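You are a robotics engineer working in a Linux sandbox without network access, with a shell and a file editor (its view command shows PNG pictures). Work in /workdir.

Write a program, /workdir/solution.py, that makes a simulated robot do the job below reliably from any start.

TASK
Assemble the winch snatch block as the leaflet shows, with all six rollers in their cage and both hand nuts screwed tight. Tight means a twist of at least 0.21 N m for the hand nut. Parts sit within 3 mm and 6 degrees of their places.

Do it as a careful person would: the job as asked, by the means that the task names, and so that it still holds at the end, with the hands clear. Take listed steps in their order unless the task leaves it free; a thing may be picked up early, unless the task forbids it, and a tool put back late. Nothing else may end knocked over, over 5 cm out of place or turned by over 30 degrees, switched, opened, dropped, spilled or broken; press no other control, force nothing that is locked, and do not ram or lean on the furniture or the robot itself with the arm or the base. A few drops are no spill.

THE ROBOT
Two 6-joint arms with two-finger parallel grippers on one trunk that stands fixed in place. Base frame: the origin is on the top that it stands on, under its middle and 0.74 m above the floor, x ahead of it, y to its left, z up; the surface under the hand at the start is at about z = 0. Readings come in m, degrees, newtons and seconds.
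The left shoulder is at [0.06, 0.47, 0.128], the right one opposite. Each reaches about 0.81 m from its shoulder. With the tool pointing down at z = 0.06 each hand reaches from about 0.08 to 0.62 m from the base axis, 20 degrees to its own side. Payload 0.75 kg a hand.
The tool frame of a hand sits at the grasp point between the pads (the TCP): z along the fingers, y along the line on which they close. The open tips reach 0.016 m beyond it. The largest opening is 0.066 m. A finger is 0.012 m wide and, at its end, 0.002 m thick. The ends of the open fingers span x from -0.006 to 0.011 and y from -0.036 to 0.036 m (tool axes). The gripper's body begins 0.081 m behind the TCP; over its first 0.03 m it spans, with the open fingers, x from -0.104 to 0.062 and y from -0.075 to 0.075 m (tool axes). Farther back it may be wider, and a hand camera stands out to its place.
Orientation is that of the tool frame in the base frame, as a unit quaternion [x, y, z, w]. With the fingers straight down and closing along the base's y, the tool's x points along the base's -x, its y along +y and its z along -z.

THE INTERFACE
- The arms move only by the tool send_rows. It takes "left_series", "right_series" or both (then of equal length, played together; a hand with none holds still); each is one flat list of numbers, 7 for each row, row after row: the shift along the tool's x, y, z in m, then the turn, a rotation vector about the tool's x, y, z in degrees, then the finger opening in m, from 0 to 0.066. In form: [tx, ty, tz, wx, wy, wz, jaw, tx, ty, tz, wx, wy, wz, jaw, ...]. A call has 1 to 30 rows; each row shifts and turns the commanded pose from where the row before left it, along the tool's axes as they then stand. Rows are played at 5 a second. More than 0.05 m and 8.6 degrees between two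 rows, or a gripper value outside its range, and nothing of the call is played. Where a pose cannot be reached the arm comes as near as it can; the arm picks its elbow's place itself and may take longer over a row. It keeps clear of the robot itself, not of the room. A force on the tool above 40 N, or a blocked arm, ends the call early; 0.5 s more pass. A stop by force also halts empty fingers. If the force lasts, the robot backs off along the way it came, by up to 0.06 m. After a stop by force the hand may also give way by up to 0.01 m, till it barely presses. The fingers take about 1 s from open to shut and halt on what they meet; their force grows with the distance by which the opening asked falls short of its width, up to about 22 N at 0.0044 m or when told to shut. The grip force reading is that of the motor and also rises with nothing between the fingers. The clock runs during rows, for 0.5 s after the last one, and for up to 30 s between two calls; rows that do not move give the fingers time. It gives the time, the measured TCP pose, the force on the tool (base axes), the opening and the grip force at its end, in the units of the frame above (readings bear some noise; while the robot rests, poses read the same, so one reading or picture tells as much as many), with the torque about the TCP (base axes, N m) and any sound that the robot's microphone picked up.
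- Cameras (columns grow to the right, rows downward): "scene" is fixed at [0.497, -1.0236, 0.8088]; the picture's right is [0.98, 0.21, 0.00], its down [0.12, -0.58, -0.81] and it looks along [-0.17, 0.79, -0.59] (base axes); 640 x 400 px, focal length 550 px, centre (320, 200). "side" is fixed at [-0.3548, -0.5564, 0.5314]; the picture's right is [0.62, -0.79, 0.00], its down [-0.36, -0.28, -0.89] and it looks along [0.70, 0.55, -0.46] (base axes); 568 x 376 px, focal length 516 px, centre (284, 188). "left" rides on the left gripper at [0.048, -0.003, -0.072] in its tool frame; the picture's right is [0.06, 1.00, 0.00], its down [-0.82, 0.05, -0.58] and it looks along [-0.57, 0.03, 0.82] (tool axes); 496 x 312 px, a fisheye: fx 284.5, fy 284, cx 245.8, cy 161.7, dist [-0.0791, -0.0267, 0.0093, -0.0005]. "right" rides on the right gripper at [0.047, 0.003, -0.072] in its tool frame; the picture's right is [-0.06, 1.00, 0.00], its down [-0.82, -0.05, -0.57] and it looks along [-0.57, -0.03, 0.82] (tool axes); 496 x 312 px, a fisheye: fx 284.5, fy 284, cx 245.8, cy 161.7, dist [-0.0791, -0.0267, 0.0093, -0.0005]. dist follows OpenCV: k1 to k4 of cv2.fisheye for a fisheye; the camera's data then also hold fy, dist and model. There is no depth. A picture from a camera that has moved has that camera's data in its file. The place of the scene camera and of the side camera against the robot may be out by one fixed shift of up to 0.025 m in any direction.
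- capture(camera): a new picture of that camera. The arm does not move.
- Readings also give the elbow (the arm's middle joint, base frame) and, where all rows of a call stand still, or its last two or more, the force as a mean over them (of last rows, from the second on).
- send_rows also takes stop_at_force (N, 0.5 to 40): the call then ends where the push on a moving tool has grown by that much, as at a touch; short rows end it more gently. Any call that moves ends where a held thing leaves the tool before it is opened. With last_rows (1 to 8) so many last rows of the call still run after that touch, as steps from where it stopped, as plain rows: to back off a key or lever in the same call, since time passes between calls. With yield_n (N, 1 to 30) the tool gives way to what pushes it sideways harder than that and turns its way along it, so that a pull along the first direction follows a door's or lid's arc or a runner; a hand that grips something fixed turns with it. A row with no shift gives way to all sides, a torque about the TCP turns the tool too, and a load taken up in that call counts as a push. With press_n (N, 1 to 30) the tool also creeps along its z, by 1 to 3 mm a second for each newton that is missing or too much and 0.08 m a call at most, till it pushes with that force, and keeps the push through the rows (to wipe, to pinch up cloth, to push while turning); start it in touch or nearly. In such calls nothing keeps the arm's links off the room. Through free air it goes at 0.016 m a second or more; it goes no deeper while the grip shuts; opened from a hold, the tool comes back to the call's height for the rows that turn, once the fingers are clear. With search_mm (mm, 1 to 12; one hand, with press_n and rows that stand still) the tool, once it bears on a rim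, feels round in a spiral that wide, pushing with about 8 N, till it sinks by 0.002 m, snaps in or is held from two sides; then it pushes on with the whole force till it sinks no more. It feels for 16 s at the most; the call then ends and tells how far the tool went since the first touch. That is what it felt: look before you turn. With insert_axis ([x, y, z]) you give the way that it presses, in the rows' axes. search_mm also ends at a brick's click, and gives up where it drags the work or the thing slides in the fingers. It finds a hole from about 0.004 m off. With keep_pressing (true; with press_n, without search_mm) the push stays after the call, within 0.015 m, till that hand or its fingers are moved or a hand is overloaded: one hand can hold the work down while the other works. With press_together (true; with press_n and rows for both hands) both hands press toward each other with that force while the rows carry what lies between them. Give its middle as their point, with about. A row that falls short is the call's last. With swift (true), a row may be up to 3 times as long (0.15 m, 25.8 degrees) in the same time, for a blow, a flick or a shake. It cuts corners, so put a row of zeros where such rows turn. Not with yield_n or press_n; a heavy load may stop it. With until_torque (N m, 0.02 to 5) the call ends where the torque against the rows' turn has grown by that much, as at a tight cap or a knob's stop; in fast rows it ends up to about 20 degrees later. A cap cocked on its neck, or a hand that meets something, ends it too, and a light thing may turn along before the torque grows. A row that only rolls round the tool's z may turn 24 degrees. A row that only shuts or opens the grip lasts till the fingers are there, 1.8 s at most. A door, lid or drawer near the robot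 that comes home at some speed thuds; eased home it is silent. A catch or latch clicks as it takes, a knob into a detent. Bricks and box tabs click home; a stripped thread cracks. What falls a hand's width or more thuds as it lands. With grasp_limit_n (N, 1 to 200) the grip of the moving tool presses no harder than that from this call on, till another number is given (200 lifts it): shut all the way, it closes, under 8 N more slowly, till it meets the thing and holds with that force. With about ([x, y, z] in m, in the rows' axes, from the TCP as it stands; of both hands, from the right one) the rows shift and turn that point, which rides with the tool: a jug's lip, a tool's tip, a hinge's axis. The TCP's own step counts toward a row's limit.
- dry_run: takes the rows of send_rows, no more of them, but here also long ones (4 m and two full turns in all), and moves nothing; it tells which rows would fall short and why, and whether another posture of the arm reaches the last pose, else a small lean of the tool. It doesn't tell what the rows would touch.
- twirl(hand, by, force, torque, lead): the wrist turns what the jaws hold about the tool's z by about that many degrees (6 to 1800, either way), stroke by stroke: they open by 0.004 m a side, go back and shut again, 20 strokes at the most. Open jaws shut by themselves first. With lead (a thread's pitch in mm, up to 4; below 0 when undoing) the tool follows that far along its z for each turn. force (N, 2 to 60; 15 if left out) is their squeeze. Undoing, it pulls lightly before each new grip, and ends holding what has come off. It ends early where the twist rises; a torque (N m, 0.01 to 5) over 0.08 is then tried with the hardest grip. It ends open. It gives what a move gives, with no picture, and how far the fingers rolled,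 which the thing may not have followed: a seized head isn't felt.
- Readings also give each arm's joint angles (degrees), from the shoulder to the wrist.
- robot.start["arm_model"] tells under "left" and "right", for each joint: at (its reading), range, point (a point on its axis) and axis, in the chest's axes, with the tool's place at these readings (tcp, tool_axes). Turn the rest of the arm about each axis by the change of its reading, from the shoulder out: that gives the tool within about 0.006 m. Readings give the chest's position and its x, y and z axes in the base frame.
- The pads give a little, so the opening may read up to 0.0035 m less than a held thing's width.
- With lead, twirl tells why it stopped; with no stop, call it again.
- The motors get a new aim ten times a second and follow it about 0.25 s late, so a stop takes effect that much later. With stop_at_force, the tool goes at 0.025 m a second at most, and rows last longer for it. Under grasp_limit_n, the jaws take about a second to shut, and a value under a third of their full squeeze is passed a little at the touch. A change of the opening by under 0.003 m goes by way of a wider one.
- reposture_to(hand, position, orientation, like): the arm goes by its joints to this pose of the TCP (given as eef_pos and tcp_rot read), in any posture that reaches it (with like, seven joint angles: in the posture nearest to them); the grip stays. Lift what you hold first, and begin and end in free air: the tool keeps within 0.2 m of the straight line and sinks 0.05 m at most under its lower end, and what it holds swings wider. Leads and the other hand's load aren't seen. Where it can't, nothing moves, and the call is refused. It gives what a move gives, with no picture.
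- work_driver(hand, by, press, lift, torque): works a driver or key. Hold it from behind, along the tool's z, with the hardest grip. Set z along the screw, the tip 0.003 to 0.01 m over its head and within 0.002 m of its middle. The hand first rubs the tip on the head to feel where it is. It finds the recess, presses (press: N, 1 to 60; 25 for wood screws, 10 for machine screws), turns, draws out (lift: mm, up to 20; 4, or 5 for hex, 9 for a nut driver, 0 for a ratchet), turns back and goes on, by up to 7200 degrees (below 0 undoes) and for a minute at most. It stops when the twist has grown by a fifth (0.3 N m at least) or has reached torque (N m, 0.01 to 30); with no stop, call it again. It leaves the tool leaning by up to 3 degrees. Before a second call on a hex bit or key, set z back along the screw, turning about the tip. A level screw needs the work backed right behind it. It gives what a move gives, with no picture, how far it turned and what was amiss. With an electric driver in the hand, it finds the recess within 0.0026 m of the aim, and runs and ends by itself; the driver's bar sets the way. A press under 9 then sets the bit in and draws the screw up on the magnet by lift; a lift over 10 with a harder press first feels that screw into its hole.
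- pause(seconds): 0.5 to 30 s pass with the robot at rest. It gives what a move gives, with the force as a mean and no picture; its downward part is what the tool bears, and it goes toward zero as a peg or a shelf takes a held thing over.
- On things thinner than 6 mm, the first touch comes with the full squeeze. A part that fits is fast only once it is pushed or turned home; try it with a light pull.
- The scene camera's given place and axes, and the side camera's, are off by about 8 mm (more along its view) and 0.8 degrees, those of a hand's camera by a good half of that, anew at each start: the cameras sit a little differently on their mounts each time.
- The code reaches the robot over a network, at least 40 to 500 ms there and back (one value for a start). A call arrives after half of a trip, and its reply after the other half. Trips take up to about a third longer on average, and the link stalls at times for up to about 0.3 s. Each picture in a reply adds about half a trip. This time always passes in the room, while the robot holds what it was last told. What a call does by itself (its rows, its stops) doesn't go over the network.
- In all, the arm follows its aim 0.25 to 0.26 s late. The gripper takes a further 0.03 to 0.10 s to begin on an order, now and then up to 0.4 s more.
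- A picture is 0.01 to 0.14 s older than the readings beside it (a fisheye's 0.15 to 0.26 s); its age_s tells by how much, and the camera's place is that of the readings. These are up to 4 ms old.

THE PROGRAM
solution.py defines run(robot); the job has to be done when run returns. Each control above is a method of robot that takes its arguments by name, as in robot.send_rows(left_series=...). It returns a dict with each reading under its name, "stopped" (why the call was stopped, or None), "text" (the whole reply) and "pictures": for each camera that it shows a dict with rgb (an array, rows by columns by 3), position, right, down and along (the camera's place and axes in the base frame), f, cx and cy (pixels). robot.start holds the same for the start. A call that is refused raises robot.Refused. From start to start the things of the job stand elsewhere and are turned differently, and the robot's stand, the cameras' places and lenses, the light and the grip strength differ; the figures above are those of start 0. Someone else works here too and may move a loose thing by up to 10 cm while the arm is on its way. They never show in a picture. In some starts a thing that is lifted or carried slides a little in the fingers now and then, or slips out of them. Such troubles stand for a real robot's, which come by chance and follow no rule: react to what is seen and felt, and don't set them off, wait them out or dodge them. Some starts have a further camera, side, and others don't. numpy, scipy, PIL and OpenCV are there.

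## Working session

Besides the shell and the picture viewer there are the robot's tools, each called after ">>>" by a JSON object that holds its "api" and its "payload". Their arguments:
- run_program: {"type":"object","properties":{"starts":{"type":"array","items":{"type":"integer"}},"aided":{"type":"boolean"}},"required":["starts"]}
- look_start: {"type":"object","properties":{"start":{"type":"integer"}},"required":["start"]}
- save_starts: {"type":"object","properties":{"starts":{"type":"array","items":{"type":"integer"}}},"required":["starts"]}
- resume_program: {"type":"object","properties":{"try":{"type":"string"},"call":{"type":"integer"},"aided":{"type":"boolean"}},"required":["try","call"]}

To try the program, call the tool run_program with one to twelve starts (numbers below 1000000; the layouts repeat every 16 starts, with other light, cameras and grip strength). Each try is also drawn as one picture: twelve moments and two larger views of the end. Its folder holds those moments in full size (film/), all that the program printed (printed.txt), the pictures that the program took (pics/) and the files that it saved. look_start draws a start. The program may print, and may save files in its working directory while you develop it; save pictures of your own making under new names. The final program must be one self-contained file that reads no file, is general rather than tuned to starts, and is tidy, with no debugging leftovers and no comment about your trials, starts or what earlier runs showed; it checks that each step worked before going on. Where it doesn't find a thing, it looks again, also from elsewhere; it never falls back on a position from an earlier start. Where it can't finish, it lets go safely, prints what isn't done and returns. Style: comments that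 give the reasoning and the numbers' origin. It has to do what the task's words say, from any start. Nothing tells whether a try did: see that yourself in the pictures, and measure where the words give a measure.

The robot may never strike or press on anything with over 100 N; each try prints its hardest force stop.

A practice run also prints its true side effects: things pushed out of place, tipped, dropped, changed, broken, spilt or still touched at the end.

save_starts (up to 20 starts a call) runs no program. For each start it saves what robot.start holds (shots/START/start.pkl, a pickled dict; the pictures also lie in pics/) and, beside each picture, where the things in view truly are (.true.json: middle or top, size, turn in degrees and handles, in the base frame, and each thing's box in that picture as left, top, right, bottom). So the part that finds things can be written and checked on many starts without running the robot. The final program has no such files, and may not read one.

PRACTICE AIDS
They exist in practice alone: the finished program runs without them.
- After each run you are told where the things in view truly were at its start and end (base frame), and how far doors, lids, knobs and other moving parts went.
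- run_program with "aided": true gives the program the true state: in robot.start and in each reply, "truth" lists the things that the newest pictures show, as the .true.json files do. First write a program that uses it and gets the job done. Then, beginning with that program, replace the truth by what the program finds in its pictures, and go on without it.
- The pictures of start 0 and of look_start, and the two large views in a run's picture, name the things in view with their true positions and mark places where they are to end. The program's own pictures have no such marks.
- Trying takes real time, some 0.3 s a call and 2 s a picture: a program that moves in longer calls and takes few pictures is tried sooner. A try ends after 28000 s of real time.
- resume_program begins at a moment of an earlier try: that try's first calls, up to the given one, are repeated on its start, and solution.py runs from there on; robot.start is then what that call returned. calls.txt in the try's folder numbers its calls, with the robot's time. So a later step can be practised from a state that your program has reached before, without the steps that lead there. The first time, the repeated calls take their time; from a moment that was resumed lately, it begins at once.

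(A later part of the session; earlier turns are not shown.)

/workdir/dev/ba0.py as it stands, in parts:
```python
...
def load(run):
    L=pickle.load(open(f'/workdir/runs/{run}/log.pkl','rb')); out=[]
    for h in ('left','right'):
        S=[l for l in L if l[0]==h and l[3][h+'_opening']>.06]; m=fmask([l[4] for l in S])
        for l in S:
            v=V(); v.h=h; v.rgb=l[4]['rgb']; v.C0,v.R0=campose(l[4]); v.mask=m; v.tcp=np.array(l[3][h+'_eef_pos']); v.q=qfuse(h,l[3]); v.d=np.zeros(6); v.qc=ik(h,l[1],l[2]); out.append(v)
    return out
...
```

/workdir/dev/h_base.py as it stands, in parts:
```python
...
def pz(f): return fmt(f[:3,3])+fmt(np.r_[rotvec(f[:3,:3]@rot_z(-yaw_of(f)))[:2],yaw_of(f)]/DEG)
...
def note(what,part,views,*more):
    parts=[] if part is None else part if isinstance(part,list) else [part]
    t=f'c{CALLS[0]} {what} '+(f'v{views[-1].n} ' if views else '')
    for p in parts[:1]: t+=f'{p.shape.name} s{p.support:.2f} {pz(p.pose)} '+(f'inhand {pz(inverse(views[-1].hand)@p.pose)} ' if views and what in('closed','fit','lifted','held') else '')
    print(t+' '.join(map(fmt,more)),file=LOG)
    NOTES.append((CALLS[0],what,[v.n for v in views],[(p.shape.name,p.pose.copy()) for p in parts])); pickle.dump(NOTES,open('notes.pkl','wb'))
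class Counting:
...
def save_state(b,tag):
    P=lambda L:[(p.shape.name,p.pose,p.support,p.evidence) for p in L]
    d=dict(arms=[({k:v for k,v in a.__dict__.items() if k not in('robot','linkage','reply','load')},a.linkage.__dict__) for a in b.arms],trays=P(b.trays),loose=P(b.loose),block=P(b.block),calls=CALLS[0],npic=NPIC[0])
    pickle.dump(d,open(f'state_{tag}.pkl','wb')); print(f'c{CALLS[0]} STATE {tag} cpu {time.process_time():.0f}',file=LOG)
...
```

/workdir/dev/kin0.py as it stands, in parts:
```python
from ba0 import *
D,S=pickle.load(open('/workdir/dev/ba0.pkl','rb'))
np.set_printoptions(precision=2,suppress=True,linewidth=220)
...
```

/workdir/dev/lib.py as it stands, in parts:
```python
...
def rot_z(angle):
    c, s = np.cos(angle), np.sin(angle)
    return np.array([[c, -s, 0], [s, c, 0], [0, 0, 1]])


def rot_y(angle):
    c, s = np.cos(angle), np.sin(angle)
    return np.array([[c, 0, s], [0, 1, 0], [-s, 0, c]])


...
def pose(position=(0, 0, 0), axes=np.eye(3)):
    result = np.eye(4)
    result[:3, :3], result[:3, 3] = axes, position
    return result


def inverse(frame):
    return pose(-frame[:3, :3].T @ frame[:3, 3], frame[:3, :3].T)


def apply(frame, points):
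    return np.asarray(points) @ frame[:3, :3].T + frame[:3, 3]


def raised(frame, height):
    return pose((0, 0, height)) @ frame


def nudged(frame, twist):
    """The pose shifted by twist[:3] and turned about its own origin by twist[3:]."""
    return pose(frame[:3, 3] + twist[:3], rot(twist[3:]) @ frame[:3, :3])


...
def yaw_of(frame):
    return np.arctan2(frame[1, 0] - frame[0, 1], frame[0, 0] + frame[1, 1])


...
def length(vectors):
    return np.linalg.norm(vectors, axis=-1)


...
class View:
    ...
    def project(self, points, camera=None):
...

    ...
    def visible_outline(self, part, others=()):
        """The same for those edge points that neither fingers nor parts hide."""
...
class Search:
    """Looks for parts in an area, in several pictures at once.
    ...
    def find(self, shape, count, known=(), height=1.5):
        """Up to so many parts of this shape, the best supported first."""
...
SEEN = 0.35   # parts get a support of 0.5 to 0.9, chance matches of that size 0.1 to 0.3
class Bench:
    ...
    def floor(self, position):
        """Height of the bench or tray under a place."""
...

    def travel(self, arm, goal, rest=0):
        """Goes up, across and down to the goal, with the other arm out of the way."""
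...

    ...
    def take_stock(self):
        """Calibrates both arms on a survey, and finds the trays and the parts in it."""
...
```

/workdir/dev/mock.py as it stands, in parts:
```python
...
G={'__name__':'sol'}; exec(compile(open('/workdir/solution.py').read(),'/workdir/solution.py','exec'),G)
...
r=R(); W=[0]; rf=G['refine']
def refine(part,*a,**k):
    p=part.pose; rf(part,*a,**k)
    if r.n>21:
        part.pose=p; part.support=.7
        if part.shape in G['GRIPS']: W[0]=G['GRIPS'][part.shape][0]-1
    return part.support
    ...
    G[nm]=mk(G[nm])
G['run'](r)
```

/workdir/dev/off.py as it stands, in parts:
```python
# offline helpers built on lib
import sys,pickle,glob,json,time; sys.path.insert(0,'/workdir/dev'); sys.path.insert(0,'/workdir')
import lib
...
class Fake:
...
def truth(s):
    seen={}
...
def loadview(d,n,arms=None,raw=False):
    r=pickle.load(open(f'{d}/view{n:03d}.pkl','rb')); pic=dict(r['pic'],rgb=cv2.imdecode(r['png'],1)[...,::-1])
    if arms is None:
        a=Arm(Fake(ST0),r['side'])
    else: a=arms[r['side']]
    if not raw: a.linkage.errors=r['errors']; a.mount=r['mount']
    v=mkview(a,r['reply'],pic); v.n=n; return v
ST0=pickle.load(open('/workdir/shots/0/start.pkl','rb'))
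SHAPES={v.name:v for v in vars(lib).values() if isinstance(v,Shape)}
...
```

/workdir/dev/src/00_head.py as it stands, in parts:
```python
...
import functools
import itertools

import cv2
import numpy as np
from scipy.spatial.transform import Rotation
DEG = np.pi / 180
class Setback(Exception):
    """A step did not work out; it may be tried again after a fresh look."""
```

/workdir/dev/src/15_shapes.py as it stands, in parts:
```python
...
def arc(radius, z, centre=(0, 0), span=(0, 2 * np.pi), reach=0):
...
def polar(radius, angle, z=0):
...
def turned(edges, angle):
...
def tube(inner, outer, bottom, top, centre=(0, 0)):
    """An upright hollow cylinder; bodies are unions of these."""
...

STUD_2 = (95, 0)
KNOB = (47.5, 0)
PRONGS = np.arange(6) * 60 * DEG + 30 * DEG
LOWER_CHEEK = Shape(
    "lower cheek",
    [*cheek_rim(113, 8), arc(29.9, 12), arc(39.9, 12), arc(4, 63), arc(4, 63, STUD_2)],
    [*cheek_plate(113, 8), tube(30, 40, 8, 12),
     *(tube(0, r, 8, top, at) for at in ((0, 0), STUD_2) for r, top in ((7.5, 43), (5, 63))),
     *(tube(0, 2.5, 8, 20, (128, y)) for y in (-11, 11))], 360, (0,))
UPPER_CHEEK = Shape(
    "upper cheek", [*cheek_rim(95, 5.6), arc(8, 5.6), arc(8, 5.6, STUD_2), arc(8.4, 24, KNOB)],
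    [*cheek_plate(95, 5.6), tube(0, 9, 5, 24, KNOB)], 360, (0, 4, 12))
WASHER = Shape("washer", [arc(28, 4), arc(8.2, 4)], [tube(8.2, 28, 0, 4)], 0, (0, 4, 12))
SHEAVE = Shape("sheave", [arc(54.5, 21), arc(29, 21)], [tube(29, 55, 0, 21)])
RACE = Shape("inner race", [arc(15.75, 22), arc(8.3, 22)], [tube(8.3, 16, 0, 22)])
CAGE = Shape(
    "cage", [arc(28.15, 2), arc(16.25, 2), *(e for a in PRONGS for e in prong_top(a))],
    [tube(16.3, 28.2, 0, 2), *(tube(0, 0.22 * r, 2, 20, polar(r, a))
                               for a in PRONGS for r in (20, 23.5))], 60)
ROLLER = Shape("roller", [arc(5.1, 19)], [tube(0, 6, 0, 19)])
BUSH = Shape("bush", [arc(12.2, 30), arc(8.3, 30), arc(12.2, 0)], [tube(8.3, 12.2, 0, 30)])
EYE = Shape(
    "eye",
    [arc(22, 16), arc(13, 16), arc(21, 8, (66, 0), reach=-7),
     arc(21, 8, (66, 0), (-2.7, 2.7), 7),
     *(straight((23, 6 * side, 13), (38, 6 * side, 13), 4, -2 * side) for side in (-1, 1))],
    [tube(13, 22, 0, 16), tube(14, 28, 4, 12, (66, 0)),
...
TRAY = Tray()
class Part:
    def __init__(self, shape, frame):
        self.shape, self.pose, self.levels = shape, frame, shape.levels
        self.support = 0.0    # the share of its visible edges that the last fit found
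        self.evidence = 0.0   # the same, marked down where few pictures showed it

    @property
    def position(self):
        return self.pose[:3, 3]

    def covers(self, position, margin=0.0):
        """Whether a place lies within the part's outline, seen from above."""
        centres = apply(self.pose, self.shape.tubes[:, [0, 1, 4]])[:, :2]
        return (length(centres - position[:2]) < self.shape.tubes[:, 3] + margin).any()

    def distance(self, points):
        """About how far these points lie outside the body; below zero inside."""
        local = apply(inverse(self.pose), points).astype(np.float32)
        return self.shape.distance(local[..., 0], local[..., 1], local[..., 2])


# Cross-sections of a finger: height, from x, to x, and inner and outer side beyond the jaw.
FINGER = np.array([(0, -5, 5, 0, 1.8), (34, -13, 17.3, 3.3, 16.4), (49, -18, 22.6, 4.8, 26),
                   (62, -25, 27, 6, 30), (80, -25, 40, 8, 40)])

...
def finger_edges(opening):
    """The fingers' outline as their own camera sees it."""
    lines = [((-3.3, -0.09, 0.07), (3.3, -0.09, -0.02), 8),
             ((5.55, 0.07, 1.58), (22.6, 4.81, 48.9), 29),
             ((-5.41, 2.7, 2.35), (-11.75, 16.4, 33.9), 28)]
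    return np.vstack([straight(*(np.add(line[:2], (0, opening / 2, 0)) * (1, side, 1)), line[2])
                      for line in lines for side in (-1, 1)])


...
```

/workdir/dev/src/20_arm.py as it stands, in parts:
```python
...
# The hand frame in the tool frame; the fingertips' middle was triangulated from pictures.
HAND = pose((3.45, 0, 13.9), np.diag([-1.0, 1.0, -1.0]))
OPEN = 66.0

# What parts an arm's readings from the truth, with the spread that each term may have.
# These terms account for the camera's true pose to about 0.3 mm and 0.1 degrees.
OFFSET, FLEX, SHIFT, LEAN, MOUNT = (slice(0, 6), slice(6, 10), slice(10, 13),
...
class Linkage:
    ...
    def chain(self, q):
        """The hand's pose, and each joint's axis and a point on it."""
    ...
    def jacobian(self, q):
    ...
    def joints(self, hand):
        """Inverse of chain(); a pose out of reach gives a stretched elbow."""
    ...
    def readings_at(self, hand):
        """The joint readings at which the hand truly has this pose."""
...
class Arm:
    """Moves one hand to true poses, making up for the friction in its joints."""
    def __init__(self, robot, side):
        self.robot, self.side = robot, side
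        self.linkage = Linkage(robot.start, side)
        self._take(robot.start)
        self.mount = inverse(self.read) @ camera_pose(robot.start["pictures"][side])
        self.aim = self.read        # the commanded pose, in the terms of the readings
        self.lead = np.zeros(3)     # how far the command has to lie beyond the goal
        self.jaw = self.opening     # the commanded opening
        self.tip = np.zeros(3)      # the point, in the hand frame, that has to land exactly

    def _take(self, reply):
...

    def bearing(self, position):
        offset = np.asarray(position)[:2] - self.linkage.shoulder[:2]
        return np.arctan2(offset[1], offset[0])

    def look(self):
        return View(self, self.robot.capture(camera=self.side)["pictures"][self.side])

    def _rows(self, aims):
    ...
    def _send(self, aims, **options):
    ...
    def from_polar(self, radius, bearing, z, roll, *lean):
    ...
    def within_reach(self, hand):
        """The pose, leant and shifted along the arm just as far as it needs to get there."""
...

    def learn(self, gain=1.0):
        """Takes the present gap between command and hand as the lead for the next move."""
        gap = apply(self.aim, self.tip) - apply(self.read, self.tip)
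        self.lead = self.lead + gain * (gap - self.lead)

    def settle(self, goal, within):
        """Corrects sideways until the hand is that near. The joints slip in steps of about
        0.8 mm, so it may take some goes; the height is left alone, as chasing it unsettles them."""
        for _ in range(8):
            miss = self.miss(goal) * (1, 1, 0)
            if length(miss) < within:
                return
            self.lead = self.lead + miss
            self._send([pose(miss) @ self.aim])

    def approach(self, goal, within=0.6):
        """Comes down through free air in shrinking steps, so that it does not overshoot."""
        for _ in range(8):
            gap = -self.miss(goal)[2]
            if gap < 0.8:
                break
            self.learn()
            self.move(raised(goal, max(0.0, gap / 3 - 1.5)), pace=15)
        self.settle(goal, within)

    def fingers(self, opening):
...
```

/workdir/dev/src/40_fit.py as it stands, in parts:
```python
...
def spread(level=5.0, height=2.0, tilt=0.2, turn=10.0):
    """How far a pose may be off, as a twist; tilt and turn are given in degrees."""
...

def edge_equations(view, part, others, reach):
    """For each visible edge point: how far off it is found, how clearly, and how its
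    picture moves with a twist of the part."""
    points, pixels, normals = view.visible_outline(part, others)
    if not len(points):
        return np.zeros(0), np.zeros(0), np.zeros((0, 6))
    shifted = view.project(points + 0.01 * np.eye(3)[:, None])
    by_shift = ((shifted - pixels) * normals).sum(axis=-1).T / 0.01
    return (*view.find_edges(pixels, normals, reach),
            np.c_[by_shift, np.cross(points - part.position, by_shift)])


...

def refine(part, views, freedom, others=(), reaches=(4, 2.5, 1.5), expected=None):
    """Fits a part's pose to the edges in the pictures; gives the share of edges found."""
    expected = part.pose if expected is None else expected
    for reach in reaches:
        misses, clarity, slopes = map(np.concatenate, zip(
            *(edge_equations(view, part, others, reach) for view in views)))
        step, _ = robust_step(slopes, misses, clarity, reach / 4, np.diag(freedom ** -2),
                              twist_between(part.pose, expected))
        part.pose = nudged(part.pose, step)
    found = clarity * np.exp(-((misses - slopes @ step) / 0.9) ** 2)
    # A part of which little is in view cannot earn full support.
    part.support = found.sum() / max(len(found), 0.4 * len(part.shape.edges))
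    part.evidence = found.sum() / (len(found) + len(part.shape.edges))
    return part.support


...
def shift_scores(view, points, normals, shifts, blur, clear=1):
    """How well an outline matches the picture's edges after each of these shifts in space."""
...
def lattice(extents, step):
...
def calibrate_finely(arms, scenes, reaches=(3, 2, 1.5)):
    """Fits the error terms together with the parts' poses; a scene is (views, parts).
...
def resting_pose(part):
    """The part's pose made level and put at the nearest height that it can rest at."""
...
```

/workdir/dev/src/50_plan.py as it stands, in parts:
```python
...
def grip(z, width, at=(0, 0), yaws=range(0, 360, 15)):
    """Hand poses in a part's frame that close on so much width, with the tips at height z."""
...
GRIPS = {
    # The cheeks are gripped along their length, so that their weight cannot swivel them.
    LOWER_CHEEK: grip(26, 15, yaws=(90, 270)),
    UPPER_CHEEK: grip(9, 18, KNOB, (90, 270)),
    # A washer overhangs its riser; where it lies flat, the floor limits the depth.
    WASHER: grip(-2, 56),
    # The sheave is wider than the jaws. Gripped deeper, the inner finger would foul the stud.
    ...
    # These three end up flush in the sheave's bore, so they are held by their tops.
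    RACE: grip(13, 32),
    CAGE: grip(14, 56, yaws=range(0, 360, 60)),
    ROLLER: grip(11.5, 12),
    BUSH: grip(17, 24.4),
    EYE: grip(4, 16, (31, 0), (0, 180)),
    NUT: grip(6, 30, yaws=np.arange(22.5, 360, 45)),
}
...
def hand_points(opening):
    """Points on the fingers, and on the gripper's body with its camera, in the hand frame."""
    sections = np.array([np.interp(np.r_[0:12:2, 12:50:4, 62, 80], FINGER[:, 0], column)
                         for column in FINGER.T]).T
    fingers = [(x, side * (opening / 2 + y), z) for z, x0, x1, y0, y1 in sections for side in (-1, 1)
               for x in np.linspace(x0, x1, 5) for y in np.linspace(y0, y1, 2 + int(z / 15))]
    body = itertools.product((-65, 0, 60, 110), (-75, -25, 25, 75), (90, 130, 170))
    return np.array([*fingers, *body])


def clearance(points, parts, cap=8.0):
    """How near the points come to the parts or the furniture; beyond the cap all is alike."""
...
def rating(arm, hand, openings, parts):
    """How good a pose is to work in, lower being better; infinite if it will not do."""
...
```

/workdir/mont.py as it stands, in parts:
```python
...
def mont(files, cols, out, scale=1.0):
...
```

View /workdir/v/a.png

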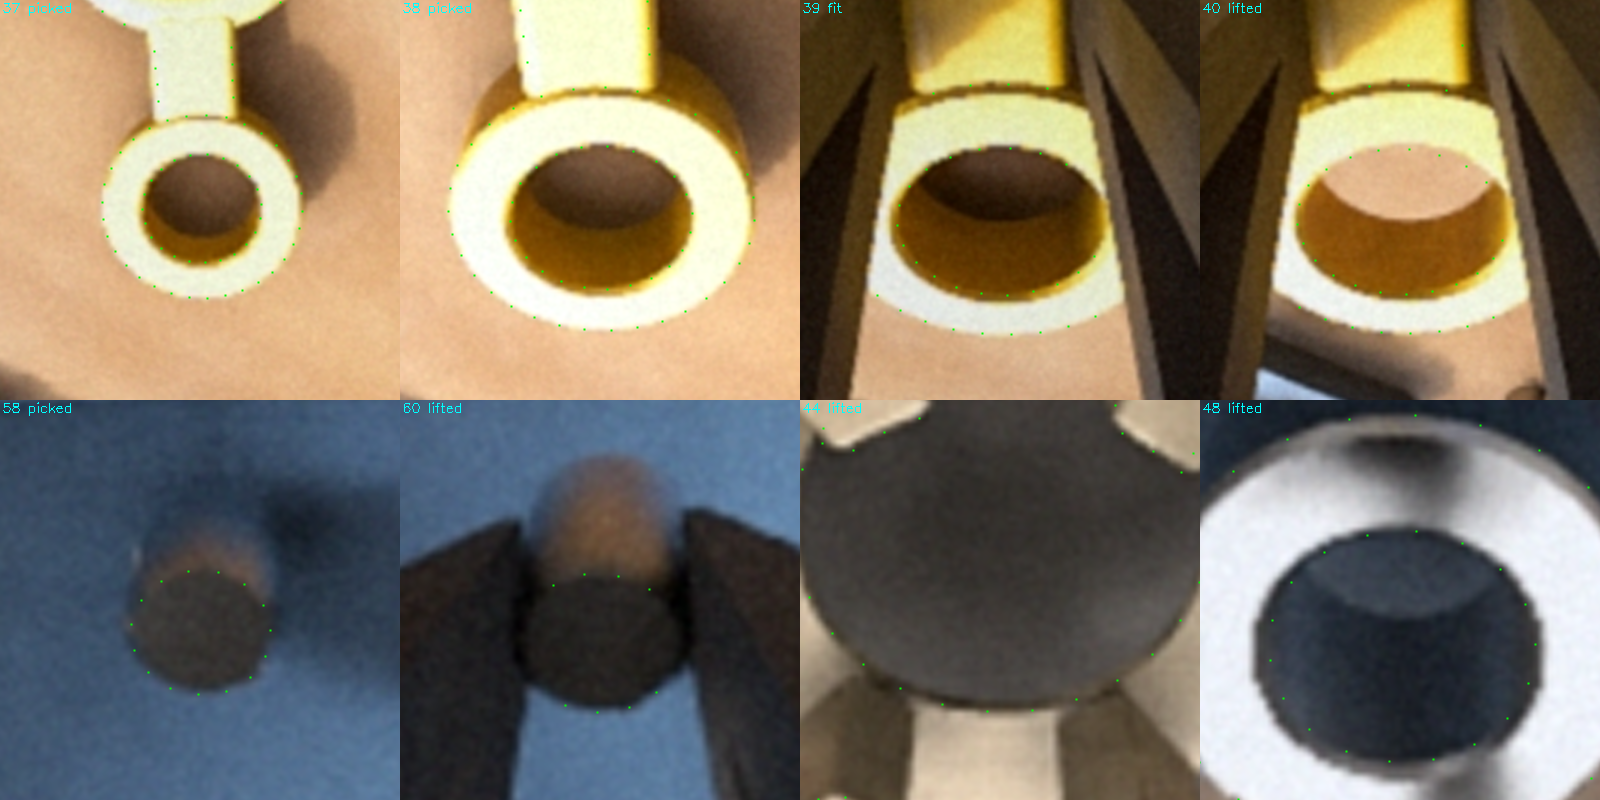

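```bash
cd /workdir; cat > /tmp/t5.py <<'E'
from off import *
from collections import defaultdict
OBS=defaultdict(list)
for s in (0,1,10):
    d=f'/workdir/runs/010_start{s}'; N=pickle.load(open(d+'/notes.pkl','rb'))
    for n in N:
        if n[1] in('picked','fit','lifted'):
            nm,f=n[3][0]
            if (s,nm) in((10,'cage'),(1,'eye')): continue
            OBS[nm].append((loadview(d,n[2][-1]),f))
ims=[]
for nm,R,Z in (('inner race',19,22),('roller',9,19),('bush',15,30),('washer',12,4),('upper cheek',12,5.6),('hand nut',19,18),('sheave',33,21),('eye',25,16)):
    for v,f in (OBS[nm]*2)[:9]:
        g=np.linspace(-R,R,176); x,y=np.meshgrid(g,g); ff=f@pose(axes=rot_z(yaw_of(v.hand)-yaw_of(f)))
        im=cv2.remap(np.ascontiguousarray(v.rgb[...,::-1]),v.project(apply(ff,np.dstack([y,x,0*x+Z]))).astype(np.float32),None,cv2.INTER_CUBIC)
        im=(255*(im/255)**.6).astype(np.uint8); E=SHAPES[nm].edges; E=apply(inverse(ff)@f,E[abs(E[:,2]-Z)<.1,:3])
        for a,b,_ in E:
            if max(abs(a),abs(b))<R-.3: im[int(round((a+R)/2/R*175)),int(round((b+R)/2/R*175))]=(0,255,0)
        ims.append(im)
mont(ims,9,'/workdir/v/a.png')
E
./py /tmp/t5.py
```

```text
(no output)
```

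View /workdir/v/a.png

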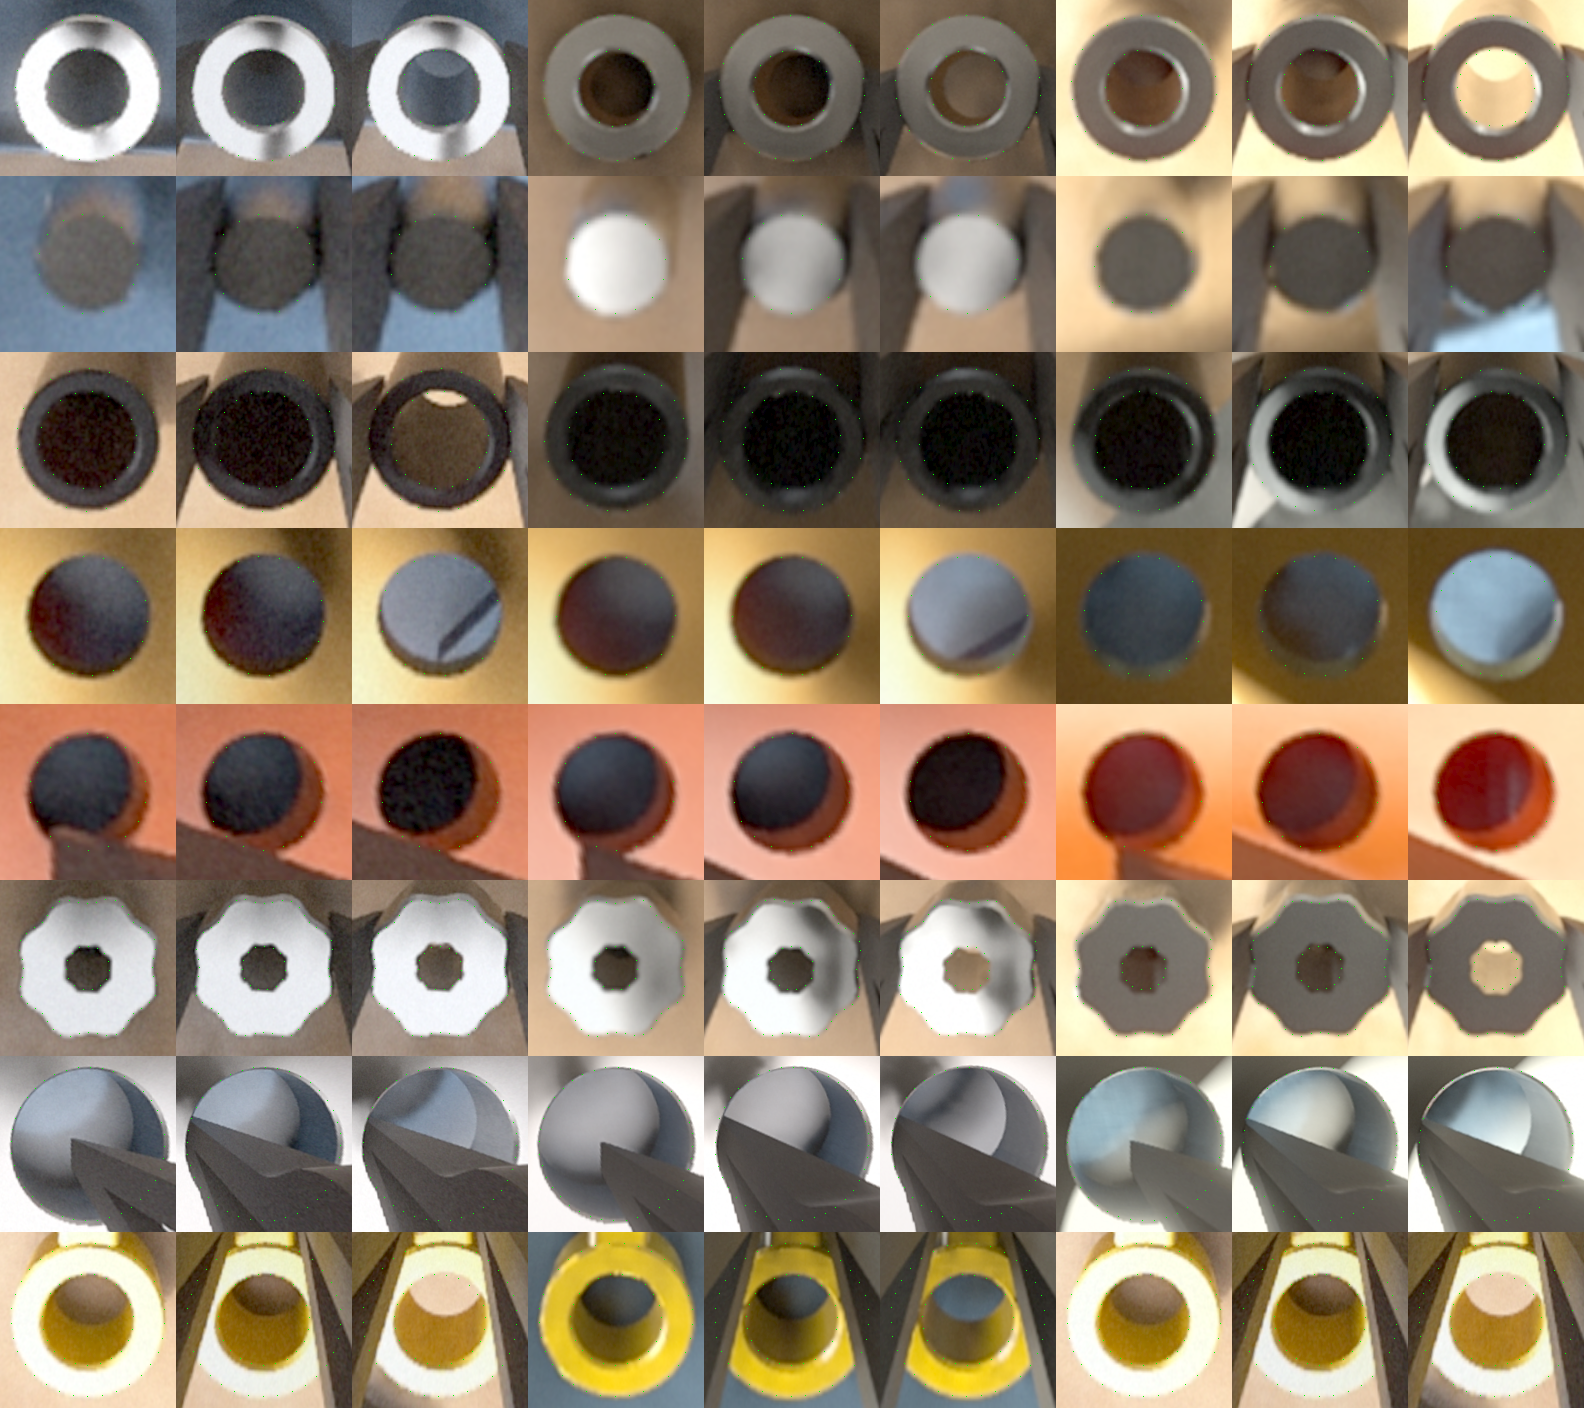

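```bash
cd /workdir; python3 - <<'E'
def sub(p,*pairs):
    p='/workdir/dev/'+p; s=open(p).read()
    for a,b in pairs:
        assert a in s,(p,a); s=s.replace(a,b)
    open(p,'w').write(s)
sub('src/15_shapes.py',
("arc(39.9, 12), arc(4, 63), arc(4, 63, STUD_2)],","arc(39.9, 12),\n     *(arc(r, z, at) for at in STUDS for r, z in ((7.8, 40.8), (4, 63)))],"),
("STUD_2 = (95, 0)\n","STUDS = MAIN_STUD, STUD_2 = (0, 0), (95, 0)\n"),
("for at in ((0, 0), STUD_2) for r, top in ((7.5, 43), (5, 63))","for at in STUDS for r, top in ((7.8, 41), (5, 63))"),
("tube(0, 2.5, 8, 20, (128, y)) for y in (-11, 11)","tube(0, 2, 8, 21, (129, y)) for y in (-12.3, 12.3)"),
("arc(15.75, 22), arc(8.3, 22)","arc(15.6, 22), arc(8.7, 22)"),
("arc(8.3, 30)","arc(8.5, 30)"),
("""[(0, -5, 5, 0, 1.8), (34, -13, 17.3, 3.3, 16.4), (49, -18, 22.6, 4.8, 26),
                   (62, -25, 27, 6, 30), (80, -25, 40, 8, 40)]""","""[(2, -5, 5, 0, 1.8), (36, -13, 17.3, 3.3, 16.4), (51, -18, 22.6, 4.8, 26),
                   (64, -25, 27, 6, 30), (82, -25, 40, 8, 40)]"""),
("-0.09, 0.07), (3.3, -0.09, -0.02)","-0.09, 2.17), (3.3, -0.09, 2.08)"),("1.58), (22.6, 4.81, 48.9)","3.68), (22.6, 4.81, 51.0)"),("2.35), (-11.75, 16.4, 33.9)","4.45), (-11.75, 16.4, 36.0)"))
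sub('src/00_head.py',("import itertools\n","import itertools\nimport time\nfrom typing import NamedTuple\n"))
sub('src/20_arm.py',("(3.45, 0, 13.9)","(3.45, 0, 16)"),
("OPEN = 66.0\n","""OPEN = 66.0
# How far each joint trails its command, either way, before friction lets it move.
SLACK = np.array([0.17, 1.3, 0.5, 0.15, 0.25, 0.15]) * DEG
"""),
("""        self.tip = np.zeros(3)      # the point, in the hand frame, that has to land exactly
""","""        self.load = None            # the part in the fingers
        self.held = np.eye(4)       # its pose in the hand frame
"""),
("""    def bearing(self""","""    @property
    def tip(self):
        \"\"\"The point, in the hand frame, that has to land exactly.\"\"\"
        return self.held[:3, 3] if self.load else np.zeros(3)

    @property
    def push(self):
        \"\"\"The upward force on the hand in N, the joints' friction included.\"\"\"
        return self.reply[self.side + "_wrist_force"][2]

    def bearing(self"""),
("""    def look(self):
""","""    def look(self):
        time.sleep(0.2)   # a picture is about that old, and must not show the arm still moving
"""),
("""    def approach(self, goal, within=0.6):""","""    def approach(self, goal):"""),
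("""            if gap < 0.8:
                break
            self.learn()
            self.move(raised(goal, max(0.0, gap / 3 - 1.5)), pace=15)
        self.settle(goal, within)
""","""            if gap < 1.5:
                break
            self.learn()
            self.move(raised(goal, max(0.0, gap / 3 - 2)), pace=15)

    def lower(self, goal, force=6.0, pace=5.0):
        \"\"\"Sinks to the goal, or until something holds it up with that force; gives the height
        that is left. The arm is a spring of 1 to 5 N a mm, so short steps keep a touch gentle.\"\"\"
        free = self.push
        for _ in range(40):
            miss = self.miss(goal)
            if -miss[2] < 0.5 or self.push > free + force:
                break
            free = min(free, self.push)
            step = np.r_[0.7 * miss[:2], max(miss[2], -pace)]
            self._send([pose(step * share) @ self.aim for share in (0.5, 1)])
            note("lower", None, [], self.miss(goal), self.push - free)
        return -self.miss(goal)[2]

    def rise(self, height):
        \"\"\"Goes straight up. Each joint's slack is taken up first: otherwise the wrist would
        start before the stiffer shoulder and swing the fingers some 6 mm aside.\"\"\"
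        heights = np.linspace(0, 1, 3 + int(height / 10)) ** 2 * height
        path = [self.linkage.readings_at(self.within_reach(raised(self.hand, z))) for z in heights]
        rates = np.linalg.solve(self.linkage.jacobian(self.q), (0, 0, 1, 0, 0, 0))
        self._send([self.linkage.chain(q + SLACK * np.tanh(rates / (0.02 * DEG)))[0] for q in path])
"""),
("""            self.lead = self.lead + miss
            self._send([pose(miss) @ self.aim])
""","""            self._send([pose(miss) @ self.aim])
            note("settle", None, [], self.miss(goal), self.push)
"""),
("""    def learn(self, gain=1.0):""","    def learn(self):"),
("""        gap = apply(self.aim, self.tip) - apply(self.read, self.tip)
        self.lead = self.lead + gain * (gap - self.lead)
""","""        self.lead = apply(self.aim, self.tip) - apply(self.read, self.tip)
"""))
sub('src/40_fit.py',
("def edge_equations(view, part, others, reach):","def edge_equations(view, part, others, reach, pivot):"),
("picture moves with a twist of the part.","picture moves with a twist of the part about the pivot."),
("np.cross(points - part.position, by_shift)","np.cross(points - pivot, by_shift)"),
("edge_equations(view, part, others, reach)\n","edge_equations(view, part, others, reach, part.position)\n"),
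("""reaches=(4, 2.5, 1.5), expected=None):
    \"\"\"Fits a part's pose to the edges in the pictures; gives the share of edges found.\"\"\"
    expected = part.pose if expected is None else expected
""","""reaches=(4, 2.5, 1.5), riders=()):
    \"\"\"Fits a part's pose to the edges in the pictures; gives the share of edges found.

    Riders are parts that move with it, and whose edges count too.
    \"\"\"
    expected, bodies = part.pose, [part, *riders]
"""),
("""            *(edge_equations(view, part, others, reach) for view in views)))""","""            *(edge_equations(view, body, others, reach, part.position)
              for view in views for body in bodies)))"""),
("""        part.pose = nudged(part.pose, step)
    found""","""        carry(bodies, nudged(part.pose, step))
    found"""),
("def refine(","""def carry(parts, frame):
    \"\"\"Gives the first part this pose, and takes the others along.\"\"\"
    move = frame @ inverse(parts[0].pose)
    for part in parts[1:]:
        part.pose = move @ part.pose
    parts[0].pose = frame


def refine("""))
sub('src/50_plan.py',
("grip(26, 15,","grip(22, 16,"),("grip(9, 18, KNOB","grip(7, 18, KNOB"),("grip(-2, 56)","grip(-2.5, 56)"),("grip(13, 32)","grip(10, 32)"),
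("grip(14, 56, yaws","grip(12.5, 56, yaws"),("grip(11.5, 12)","grip(10.5, 12)"),("grip(17, 24.4)","grip(15, 24.4)"),("grip(4, 16, (31","grip(4, 18, (31"),("grip(6, 30, yaws","grip(4, 32, yaws"),
("12:50:4, 62, 80]","12:54:4, 64, 82]"),("(90, 130, 170)","(92, 132, 172)"))
sub('off.py',("a.mount=r['mount']","a.mount=raised(r['mount'],2.1*(d.split('/')[-1]<'011'))"))
E
cat > dev/sub.py <<'E'
def sub(p,*pairs):
    p='/workdir/dev/'+p; s=open(p).read()
    for a,b in pairs:
        assert a in s,(p,a); s=s.replace(a,b)
    open(p,'w').write(s)
E
cat > dev/src/70_handle.py <<'E'
# ----------------------------------------------------------------------- handling parts

def locate(parts, view, others, extent):
    """Slides parts over the bench, as one, to where the picture shows them best."""
    points, _, normals = map(np.concatenate, zip(*(view.visible_outline(p, others) for p in parts)))
    if len(points):
        shifts = lattice((extent, extent, 0), 0.7)
        scores = shift_scores(view, points, normals, shifts, 1.5, view.clear)
        carry(parts, pose(shifts[scores.argmax()]) @ parts[0].pose)


def like_turns(shape):
    """The turns that make no difference to a part."""
    return [pose(axes=rot_z(a)) for a in np.arange(0, 2 * np.pi - 1e-6, shape.period or 15 * DEG)]


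class Handler(Bench):
    """Picks parts up and sets them down."""

    def grip_options(self, arm, part, lean=0):
        """(rating, hand pose in the part's frame, opening on the way in) for each usable grip."""
        width, grips = GRIPS[part.shape]
        for hold, side, play in itertools.product(grips, {-lean, lean}, (14, 7)):
            hold = hold @ pose(axes=rot_y(side * DEG))
            hold[2, 3] = max(hold[2, 3], self.floor(part.position) + 0.3 - part.position[2])
            opening = min(width + play, OPEN)
            cost = rating(arm, part.pose @ hold, (width, opening), self.others(part)) + 7 / play
            if cost < np.inf:
                yield cost, hold, opening

    def best_turn(self, arm, part, held, place):
        """The rating of the handiest way to bring a held part to a place, and its turn there."""
        width = GRIPS[part.shape][0]
        return min(((rating(arm, raised(place @ turn @ inverse(held), 4), (width + 5,), self.others(part)),
                     turn) for turn in like_turns(part.shape)), key=lambda option: option[0])

    def pick(self, arm, part, hold, opening):
        width, others, views = GRIPS[part.shape][0], self.others(part), []
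        freedom = spread(3, 0.7, 1.5 if part.shape is EYE else 0.2)
        arm.jaw = OPEN
        # One picture shows the whole part, and a second shows it from just above.
        for height in (45 + min(part.shape.radius, 60), min(part.shape.height - hold[2, 3] + 8, 22)):
            if views:
                arm.approach(raised(part.pose @ hold, height))
            else:
                self.travel(arm, raised(part.pose @ hold, height), rest=1)
            views.append(arm.look())
            locate([part], views[-1], others, 7)
            refine(part, views[-1:], freedom, others)
            note("sighted", part, views)
            if part.support < SEEN:
                raise Setback(f"the {part.shape.name} is not where it was")
        arm.jaw = opening
        arm.settle(part.pose @ hold, 1)
        if arm.lower(part.pose @ hold) > 2.5:
            raise Setback(f"the fingers met something on their way round the {part.shape.name}")
        arm.fingers(0)
        # The pads give by up to 3.5 mm.
        if not width - 4 < arm.opening < width + 2:
            raise Setback(f"the fingers did not close on the {part.shape.name}")
        view = arm.look()
        refine(part, [view], spread(1, 0.2, 0.4, 3), others, (6, 3, 1.5))
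        note("fit", part, [view], arm.opening)
        arm.load, arm.held = part, inverse(view.hand) @ part.pose
        arm.rise(30)
        self.check_load(arm, arm.look())

    def check_load(self, arm, view):
        """Measures how the part lies in the fingers."""
        part = arm.load
        part.pose = view.hand @ arm.held
        refine(part, [view], spread(1, 0.3, 0.5, 3), (), (6, 3, 1.5))
        note("held", part, [view], arm.opening)
        if part.support < SEEN:
            raise Setback(f"the {part.shape.name} has slipped")
        arm.held = inverse(view.hand) @ part.pose

    def release(self, arm, play=8, height=45):
        part = arm.load
        part.pose, arm.load = arm.hand @ arm.held, None
        arm.fingers(GRIPS[part.shape][0] + play)
        start = arm.hand
        arm.rise(12)
        note("rose", None, [], arm.miss(start), np.round(arm.miss(start) @ rot_z(arm.q[0]), 1))
        arm.rise(height - 12)

    def set_down(self, arm, place):
        """Stands the held part on the bench."""
        part = arm.load
        place = place @ self.best_turn(arm, part, arm.held, place)[1]
        self.travel(arm, raised(place @ inverse(arm.held), 50), rest=1)
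        self.check_load(arm, arm.look())
        goal = place @ inverse(arm.held)
        arm.approach(raised(goal, 10))
        arm.lower(raised(goal, -1.5))
        self.release(arm)
        part.pose = resting_pose(part)
E
cat > dev/src/80_build.py <<'E'
# ------------------------------------------------------------------------- the assembly

class Step(NamedTuple):
    """One part's way into the block; all heights count from the lower cheek's underside."""
    shape: Shape
    seat: tuple           # where it ends
    gate: float           # the height at which the fit becomes close
    tips: float = 0       # the fingertips stay above this; the part falls the rest of the way
    guides: tuple = ()    # the parts, loose themselves, that it has to be centred on


STEPS = [
    Step(WASHER, (0, 0, 8), 44, 13),
    Step(SHEAVE, (0, 0, 12), 14),
    Step(RACE, (0, 0, 12), 44),
    Step(CAGE, (0, 0, 12), 34, 34, (RACE, SHEAVE)),
    *(Step(ROLLER, tuple(polar(22.4, a, 14)), 34, 35, (RACE, SHEAVE, CAGE)) for a in PRONGS - 30 * DEG),
    Step(WASHER, (0, 0, 34), 44, 34),
    Step(BUSH, (*STUD_2, 8), 44),
    Step(EYE, (*STUD_2, 8), 38, 22, (BUSH,)),
    Step(UPPER_CHEEK, (0, 0, 38), 44),
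]
STUD_TOP = 63


class Assembler(Handler):

    def site_cost(self, site, cheek):
        """How awkward a pose of the lower cheek is; the arms get softer the farther they reach."""
        left, right = (arm.linkage.shoulder[:2] for arm in self.arms)
        main, knob, second, shank = apply(site, [(x, 0, 0) for x in (0, 47.5, 95, 126)])[:, :2]
        reaches = length([main - right, second - right, shank - right, main - left, knob - left])
        strain = np.maximum(reaches + (30, 0, -10, -10, -10) - 480, 0) / 40
        # The camera's bracket sweeps 135 mm round a stud while a nut is turned.
        if min(length([main, second])) < 205:
            return np.inf
        outline = apply(site, LOWER_CHEEK.edges[:, :3] * (1, 1, 0) + (0, 0, 2))
        room = min(clearance(outline, [part for part in self.loose if part is not cheek], 35),
                   4 * clearance(outline, self.trays, 10))
        if room < 8 or any(Part(LOWER_CHEEK, site).covers(part.position) for part in self.others(cheek)):
            return np.inf
        return (strain ** 3).sum() + (35 / room) ** 2

    def lay_cheek(self):
        """Brings the lower cheek to where both arms can work on it."""
        cheek = next(part for part in self.loose if part.shape is LOWER_CHEEK)
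        sites = [pose((x, y, 0), rot_z(yaw * DEG)) for x in range(210, 340, 15)
                 for y in range(-45, 61, 15) for yaw in range(0, 360, 15)]
        site = min(sites, key=lambda site: self.site_cost(site, cheek))
        note("site", None, [], pz(site), self.site_cost(site, cheek), self.site_cost(cheek.pose, cheek))
        if self.site_cost(cheek.pose, cheek) > self.site_cost(site, cheek) + 3:
            self.set_down(self.fetch(cheek, site), site)
        views = []
        for arm in self.arms:
            for roll, height in ((0, 110), (100, 85), (-100, 85)):
                radius, bearing = arm.polar(cheek.pose @ pose((30, 0, 0)))[:2]
                arm.jaw = OPEN
                self.travel(arm, arm.from_polar(radius - 20, bearing, height, roll * DEG), rest=2)
                views.append(arm.look())
                if len(views) == 1:
                    area = [cheek.position[:2] - 160, (320, 320)]
                    cheek.pose = Search(views, area).find(LOWER_CHEEK, 1)[0].pose
                refine(cheek, views[-1:], spread(3, 0.5))
                note("cheek", cheek, views)
        self.scenes.append((views, [cheek]))
        calibrate_finely(self.arms, self.scenes)
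        note("cheek", cheek, views)
        self.loose.remove(cheek)
        self.block.append(cheek)

    def fetch(self, part, place):
        """Picks the part up so that it can be brought to the place; gives the arm."""
        for lean in (0, 12, 24):
            options = [(cost + self.best_turn(arm, part, inverse(hold), place)[0], arm, hold, opening)
                       for arm in self.arms
                       for cost, hold, opening in sorted(self.grip_options(arm, part, lean),
                                                         key=lambda option: option[0])[:4]]
            cost, *choice = min(options, key=lambda option: option[0], default=[np.inf])
            if cost < np.inf:
                note("fetch", part, [], choice[0].side, lean, cost)
                self.pick(choice[0], part, *choice[1:])
                return choice[0]
        raise Setback(f"there is no way to grip the {part.shape.name}")

    def seat(self, step):
        """Where the step's part belongs, as the block stands now."""
        frame = self.block[0].pose
        guides = [part for part in self.block if part.shape in step.guides]
        if step.shape is ROLLER:
            frame = pose(frame[:3, 3], rot_z(yaw_of(guides[-1].pose)))
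        stud = apply(frame, (*(STUD_2 if step.shape is EYE else MAIN_STUD), 0))
        shift = np.mean([part.position - stud for part in guides] or [np.zeros(3)], axis=0)
        return pose(shift * (1, 1, 0)) @ frame @ pose(step.seat)

    def track_block(self, view, step):
        """Updates the block's pose, as every touch may shift it, and those of the guides."""
        others = self.block + [view.arm.load] * bool(view.arm.load)
        locate(self.block, view, others, 3)
        refine(self.block[0], [view], spread(2, 0.05, 0.02, 2), others, riders=self.block[1:])
        note("block", self.block + [view.arm.load] * bool(view.arm.load), [view])
        if self.block[0].support < 0.25:
            raise Setback("the block is not where it was")
        for part in self.block:
            if part.shape in step.guides:
                refine(part, [view], spread(0.3, 0.02, 0.02, 3), others, (3, 1.5))
                note("guide", None, [], part.shape.name, part.support, pz(inverse(self.block[0].pose) @ part.pose))

    def install(self, step):
        part = max((part for part in self.loose if part.shape is step.shape), key=lambda p: p.evidence)
        arm = self.fetch(part, raised(self.seat(step), 10))
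        drop = max(-1.0, step.tips - step.seat[2] - inverse(arm.held)[2, 3])
        turn = self.best_turn(arm, part, arm.held, raised(self.seat(step), drop))[1]
        arm.held = arm.held @ inverse(turn)

        def hand_at(height):
            return raised(self.seat(step), height - step.seat[2]) @ inverse(arm.held)

        def sight():
            view = arm.look()
            self.check_load(arm, view)
            if part.shape is not UPPER_CHEEK:
                self.track_block(view, step)

        self.travel(arm, hand_at(STUD_TOP + 30))
        arm.approach(hand_at(STUD_TOP + 7))
        sight()
        arm.settle(hand_at(STUD_TOP), 1)
        arm.lower(hand_at(step.gate + 5), pace=7)
        for attempt in range(5):
            sight()
            arm.settle(hand_at(step.gate), 0.35)
            short = arm.lower(hand_at(step.seat[2] + drop), pace=4)
            note("SHORT", None, [], part.shape.name, attempt, short)
            self.check_load(arm, arm.look())
            if short < 2.5:
                break
            arm.rise(12)
            arm.approach(hand_at(step.gate + 5))
        self.release(arm, 5)
        arm.jaw = OPEN
        arm.rise(10)
        view = arm.look()
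        part.pose = self.seat(step)
        self.loose.remove(part)
        self.block.append(part)
        self.track_block(view, step)
        refine(part, [view], spread(1, 1, 1, 5), self.block)
        note("SEATED", self.block[::-1], [view], pz(inverse(self.block[0].pose) @ part.pose))
E
cat > dev/h_asm.py <<'E'
def main(robot):
    pickle.dump(robot.start,open('start.pkl','wb'))
    b=Assembler(Counting(robot)); b.take_stock()
    for p in b.trays+b.loose: note('found',p,[],p.evidence)
    save_state(b,'stock')
    b.lay_cheek(); save_state(b,'s0')
    for i,step in enumerate(STEPS):
        b.install(step); save_state(b,f's{i+1}')
E
cat >> dev/h_base.py <<'E'
TRACE=open('trace.pkl','wb',buffering=0); _sd=Arm._send
def _send2(self,aims,**k):
    try: _sd(self,aims,**k)
    finally: pickle.dump((CALLS[0],self.side,self.linkage.joints(self.aim),self.q,self.hand,self.reply[self.side+'_wrist_force'],self.opening,bool(self.load)),TRACE)
Arm._send=_send2
E
dev/build.sh h_base.py h_asm.py
cat > /tmp/t6.py <<'E'
from off import *
for s in range(16):
    b=Assembler(Fake(ST0)); b.loose=truth(s); b.trays=[Part(TRAY,pose((376,-204,0))),Part(TRAY,pose((365,358,0)))]
    cheek=[p for p in b.loose if p.shape is LOWER_CHEEK][0]; t=time.time()
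    sites = [pose((x, y, 0), rot_z(yaw * DEG)) for x in range(210, 340, 15) for y in range(-45, 61, 15) for yaw in range(0, 360, 15)]
    site = min(sites, key=lambda site: b.site_cost(site, cheek))
    print(s,site[:2,3],round(yaw_of(site)/DEG),round(b.site_cost(site,cheek),1),round(b.site_cost(cheek.pose,cheek),1),[round(a.polar(site)[0]) for a in b.arms],round(time.time()-t,1))
E
./py /tmp/t6.py & sed -i 's/part.pose=p; part.support=.7/G["carry"]([part,*k.get("riders",())],p); part.support=.7/; s/if part.shape in G\[.GRIPS.\]: W/if part.shape in G["GRIPS"] and sys._getframe(1).f_code.co_name=="pick": W/' dev/mock.py; python3 - <<'E'
import sys; sys.path.insert(0,'/workdir/dev')
from sub import sub
sub('mock.py',("G['run'](r)","""sys.path.insert(0,'/workdir/dev'); import off
def stock(b):
    r.n=22; b.scenes=[]; P=G['Part']; b.loose=[P(G['SHAPES'][p.shape.name],p.pose) for p in off.truth(int(sys.argv[2]) if sys.argv[2:] else 0)]+[P(G['NUT'],G['pose']((385,-400,0)))]
    for p in b.loose: p.support=p.evidence=.7
    b.trays=[P(G['TRAY'],G['pose'](c)) for c in((376,-204,0),(365,358,0))]
    G['Search'].find=lambda s,sh,*a,**k:[p for p in b.loose if p.shape is sh][:1]
G['Bench'].take_stock=stock
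G['run'](r)"""))
E
./py dev/mock.py 009_start0; wait; grep -E "SHORT|fetch|site" /tmp/mock/log.txt | cut -c1-150; tail -5 /tmp/mock/log.txt
```

```text
0 [210.  15.] -15 11.6 inf [479, 508] 1.1
1 [210.   0.] -105 5.0 179.0 [493, 493] 1.0
2 [240. -15.] -15 6.8 116.0 [517, 489] 1.1
3 [300.  30.] -45 26.6 160.4 [501, 555] 1.1
4 [330.  45.] -165 54.5 157.1 [503, 582] 1.0
5 [300. -15.] 150 11.6 114.8 [541, 515] 1.1
6 [210.   0.] -15 3.3 24.0 [493, 493] 0.7
7 [210.  30.] -15 13.5 inf [465, 522] 0.6
8 [210.  60.] -30 30.2 171.6 [437, 551] 0.6
9 [210.  15.] -30 6.2 232.0 [479, 508] 0.7
10 [210.  15.] -15 6.3 81.6 [479, 508] 0.7
11 [300.  45.] -120 37.8 479.5 [488, 568] 0.7
12 [210.   0.] -15 3.5 152.7 [493, 493] 0.7
13 [285.  15.] -150 16.7 320.0 [508, 535] 0.7
14 [315.  30.] 165 34.6 264.2 [509, 561] 0.6
15 [300.  30.] -45 31.5 190.8 [501, 555] 0.7
c0 site [210.0 15.0 0.0][0.0 0.0 -15.0] 11.64 inf
c0 fetch lower cheek s0.70 [231.4 102.1 0.0][0.0 0.0 -149.0] left 0 5.36
c42 fetch washer s0.70 [333.0 -211.0 12.0][0.0 0.0 -90.0] right 0 3.25
c72 SHORT washer 0 -0.00
c78 fetch sheave s0.70 [303.0 397.0 4.0][0.0 0.0 -90.0] left 0 3.38
c108 SHORT sheave 0 0.00
c114 fetch inner race s0.70 [492.0 -219.0 4.0][0.0 0.0 173.0] right 0 3.46
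c147 SHORT inner race 0 0.00
c153 fetch cage s0.70 [421.0 131.0 0.0][0.0 0.0 149.0] left 0 3.26
c183 SHORT cage 0 0.00
c189 fetch roller s0.70 [196.0 -268.0 0.0][0.0 0.0 -83.0] right 0 3.94
c217 SHORT roller 0 -0.00
c223 fetch roller s0.70 [222.0 -65.0 0.0][0.0 0.0 -144.0] right 0 3.50
c250 SHORT roller 0 -0.00
c256 fetch roller s0.70 [299.0 -360.0 0.0][0.0 0.0 -139.0] right 0 3.46
c283 SHORT roller 0 -0.00
c289 fetch roller s0.70 [321.0 -62.0 0.0][0.0 0.0 -143.0] right 0 4.27
c316 SHORT roller 0 0.00
c322 fetch roller s0.70 [322.0 -307.0 4.0][0.0 0.0 67.0] right 0 4.03
c349 SHORT roller 0 -0.00
c355 fetch roller s0.70 [456.0 -124.0 4.0][0.0 0.0 -21.0] right 0 3.60
c382 SHORT roller 0 0.00
c388 fetch washer s0.70 [333.0 -133.0 12.0][0.0 0.0 -90.0] right 0 3.25
c413 SHORT washer 0 0.00
c419 fetch bush s0.70 [134.0 -269.0 0.0][0.0 0.0 -171.0] right 0 3.35
c452 SHORT bush 0 0.00
c458 fetch eye s0.70 [148.8 -138.3 -1.0][0.0 0.0 -143.0] right 0 4.65
c488 SHORT eye 0 0.00
c494 fetch upper cheek s0.70 [437.0 384.0 12.0][0.0 0.0 -90.0] left 0 5.26
c521 SHORT upper cheek 0 -0.00
c522 held v121 upper cheek s0.70 [210.0 15.0 37.0][-0.0 0.0 -15.0] inhand [-0.0 47.5 -7.0][0.0 0.0 -90.0] 17.00
c524 rose [-1.2 2.8 -26.0] [-3.0 0.0 -26.0]
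c527 block v122 lower cheek s0.70 [210.0 15.0 0.0][0.0 0.0 -15.0] 
c527 SEATED v122 upper cheek s0.70 [210.0 15.0 38.0][-0.0 0.0 -15.0] [0.0 0.0 38.0][-0.0 0.0 -0.0]
c527 STATE s14 cpu 14
```

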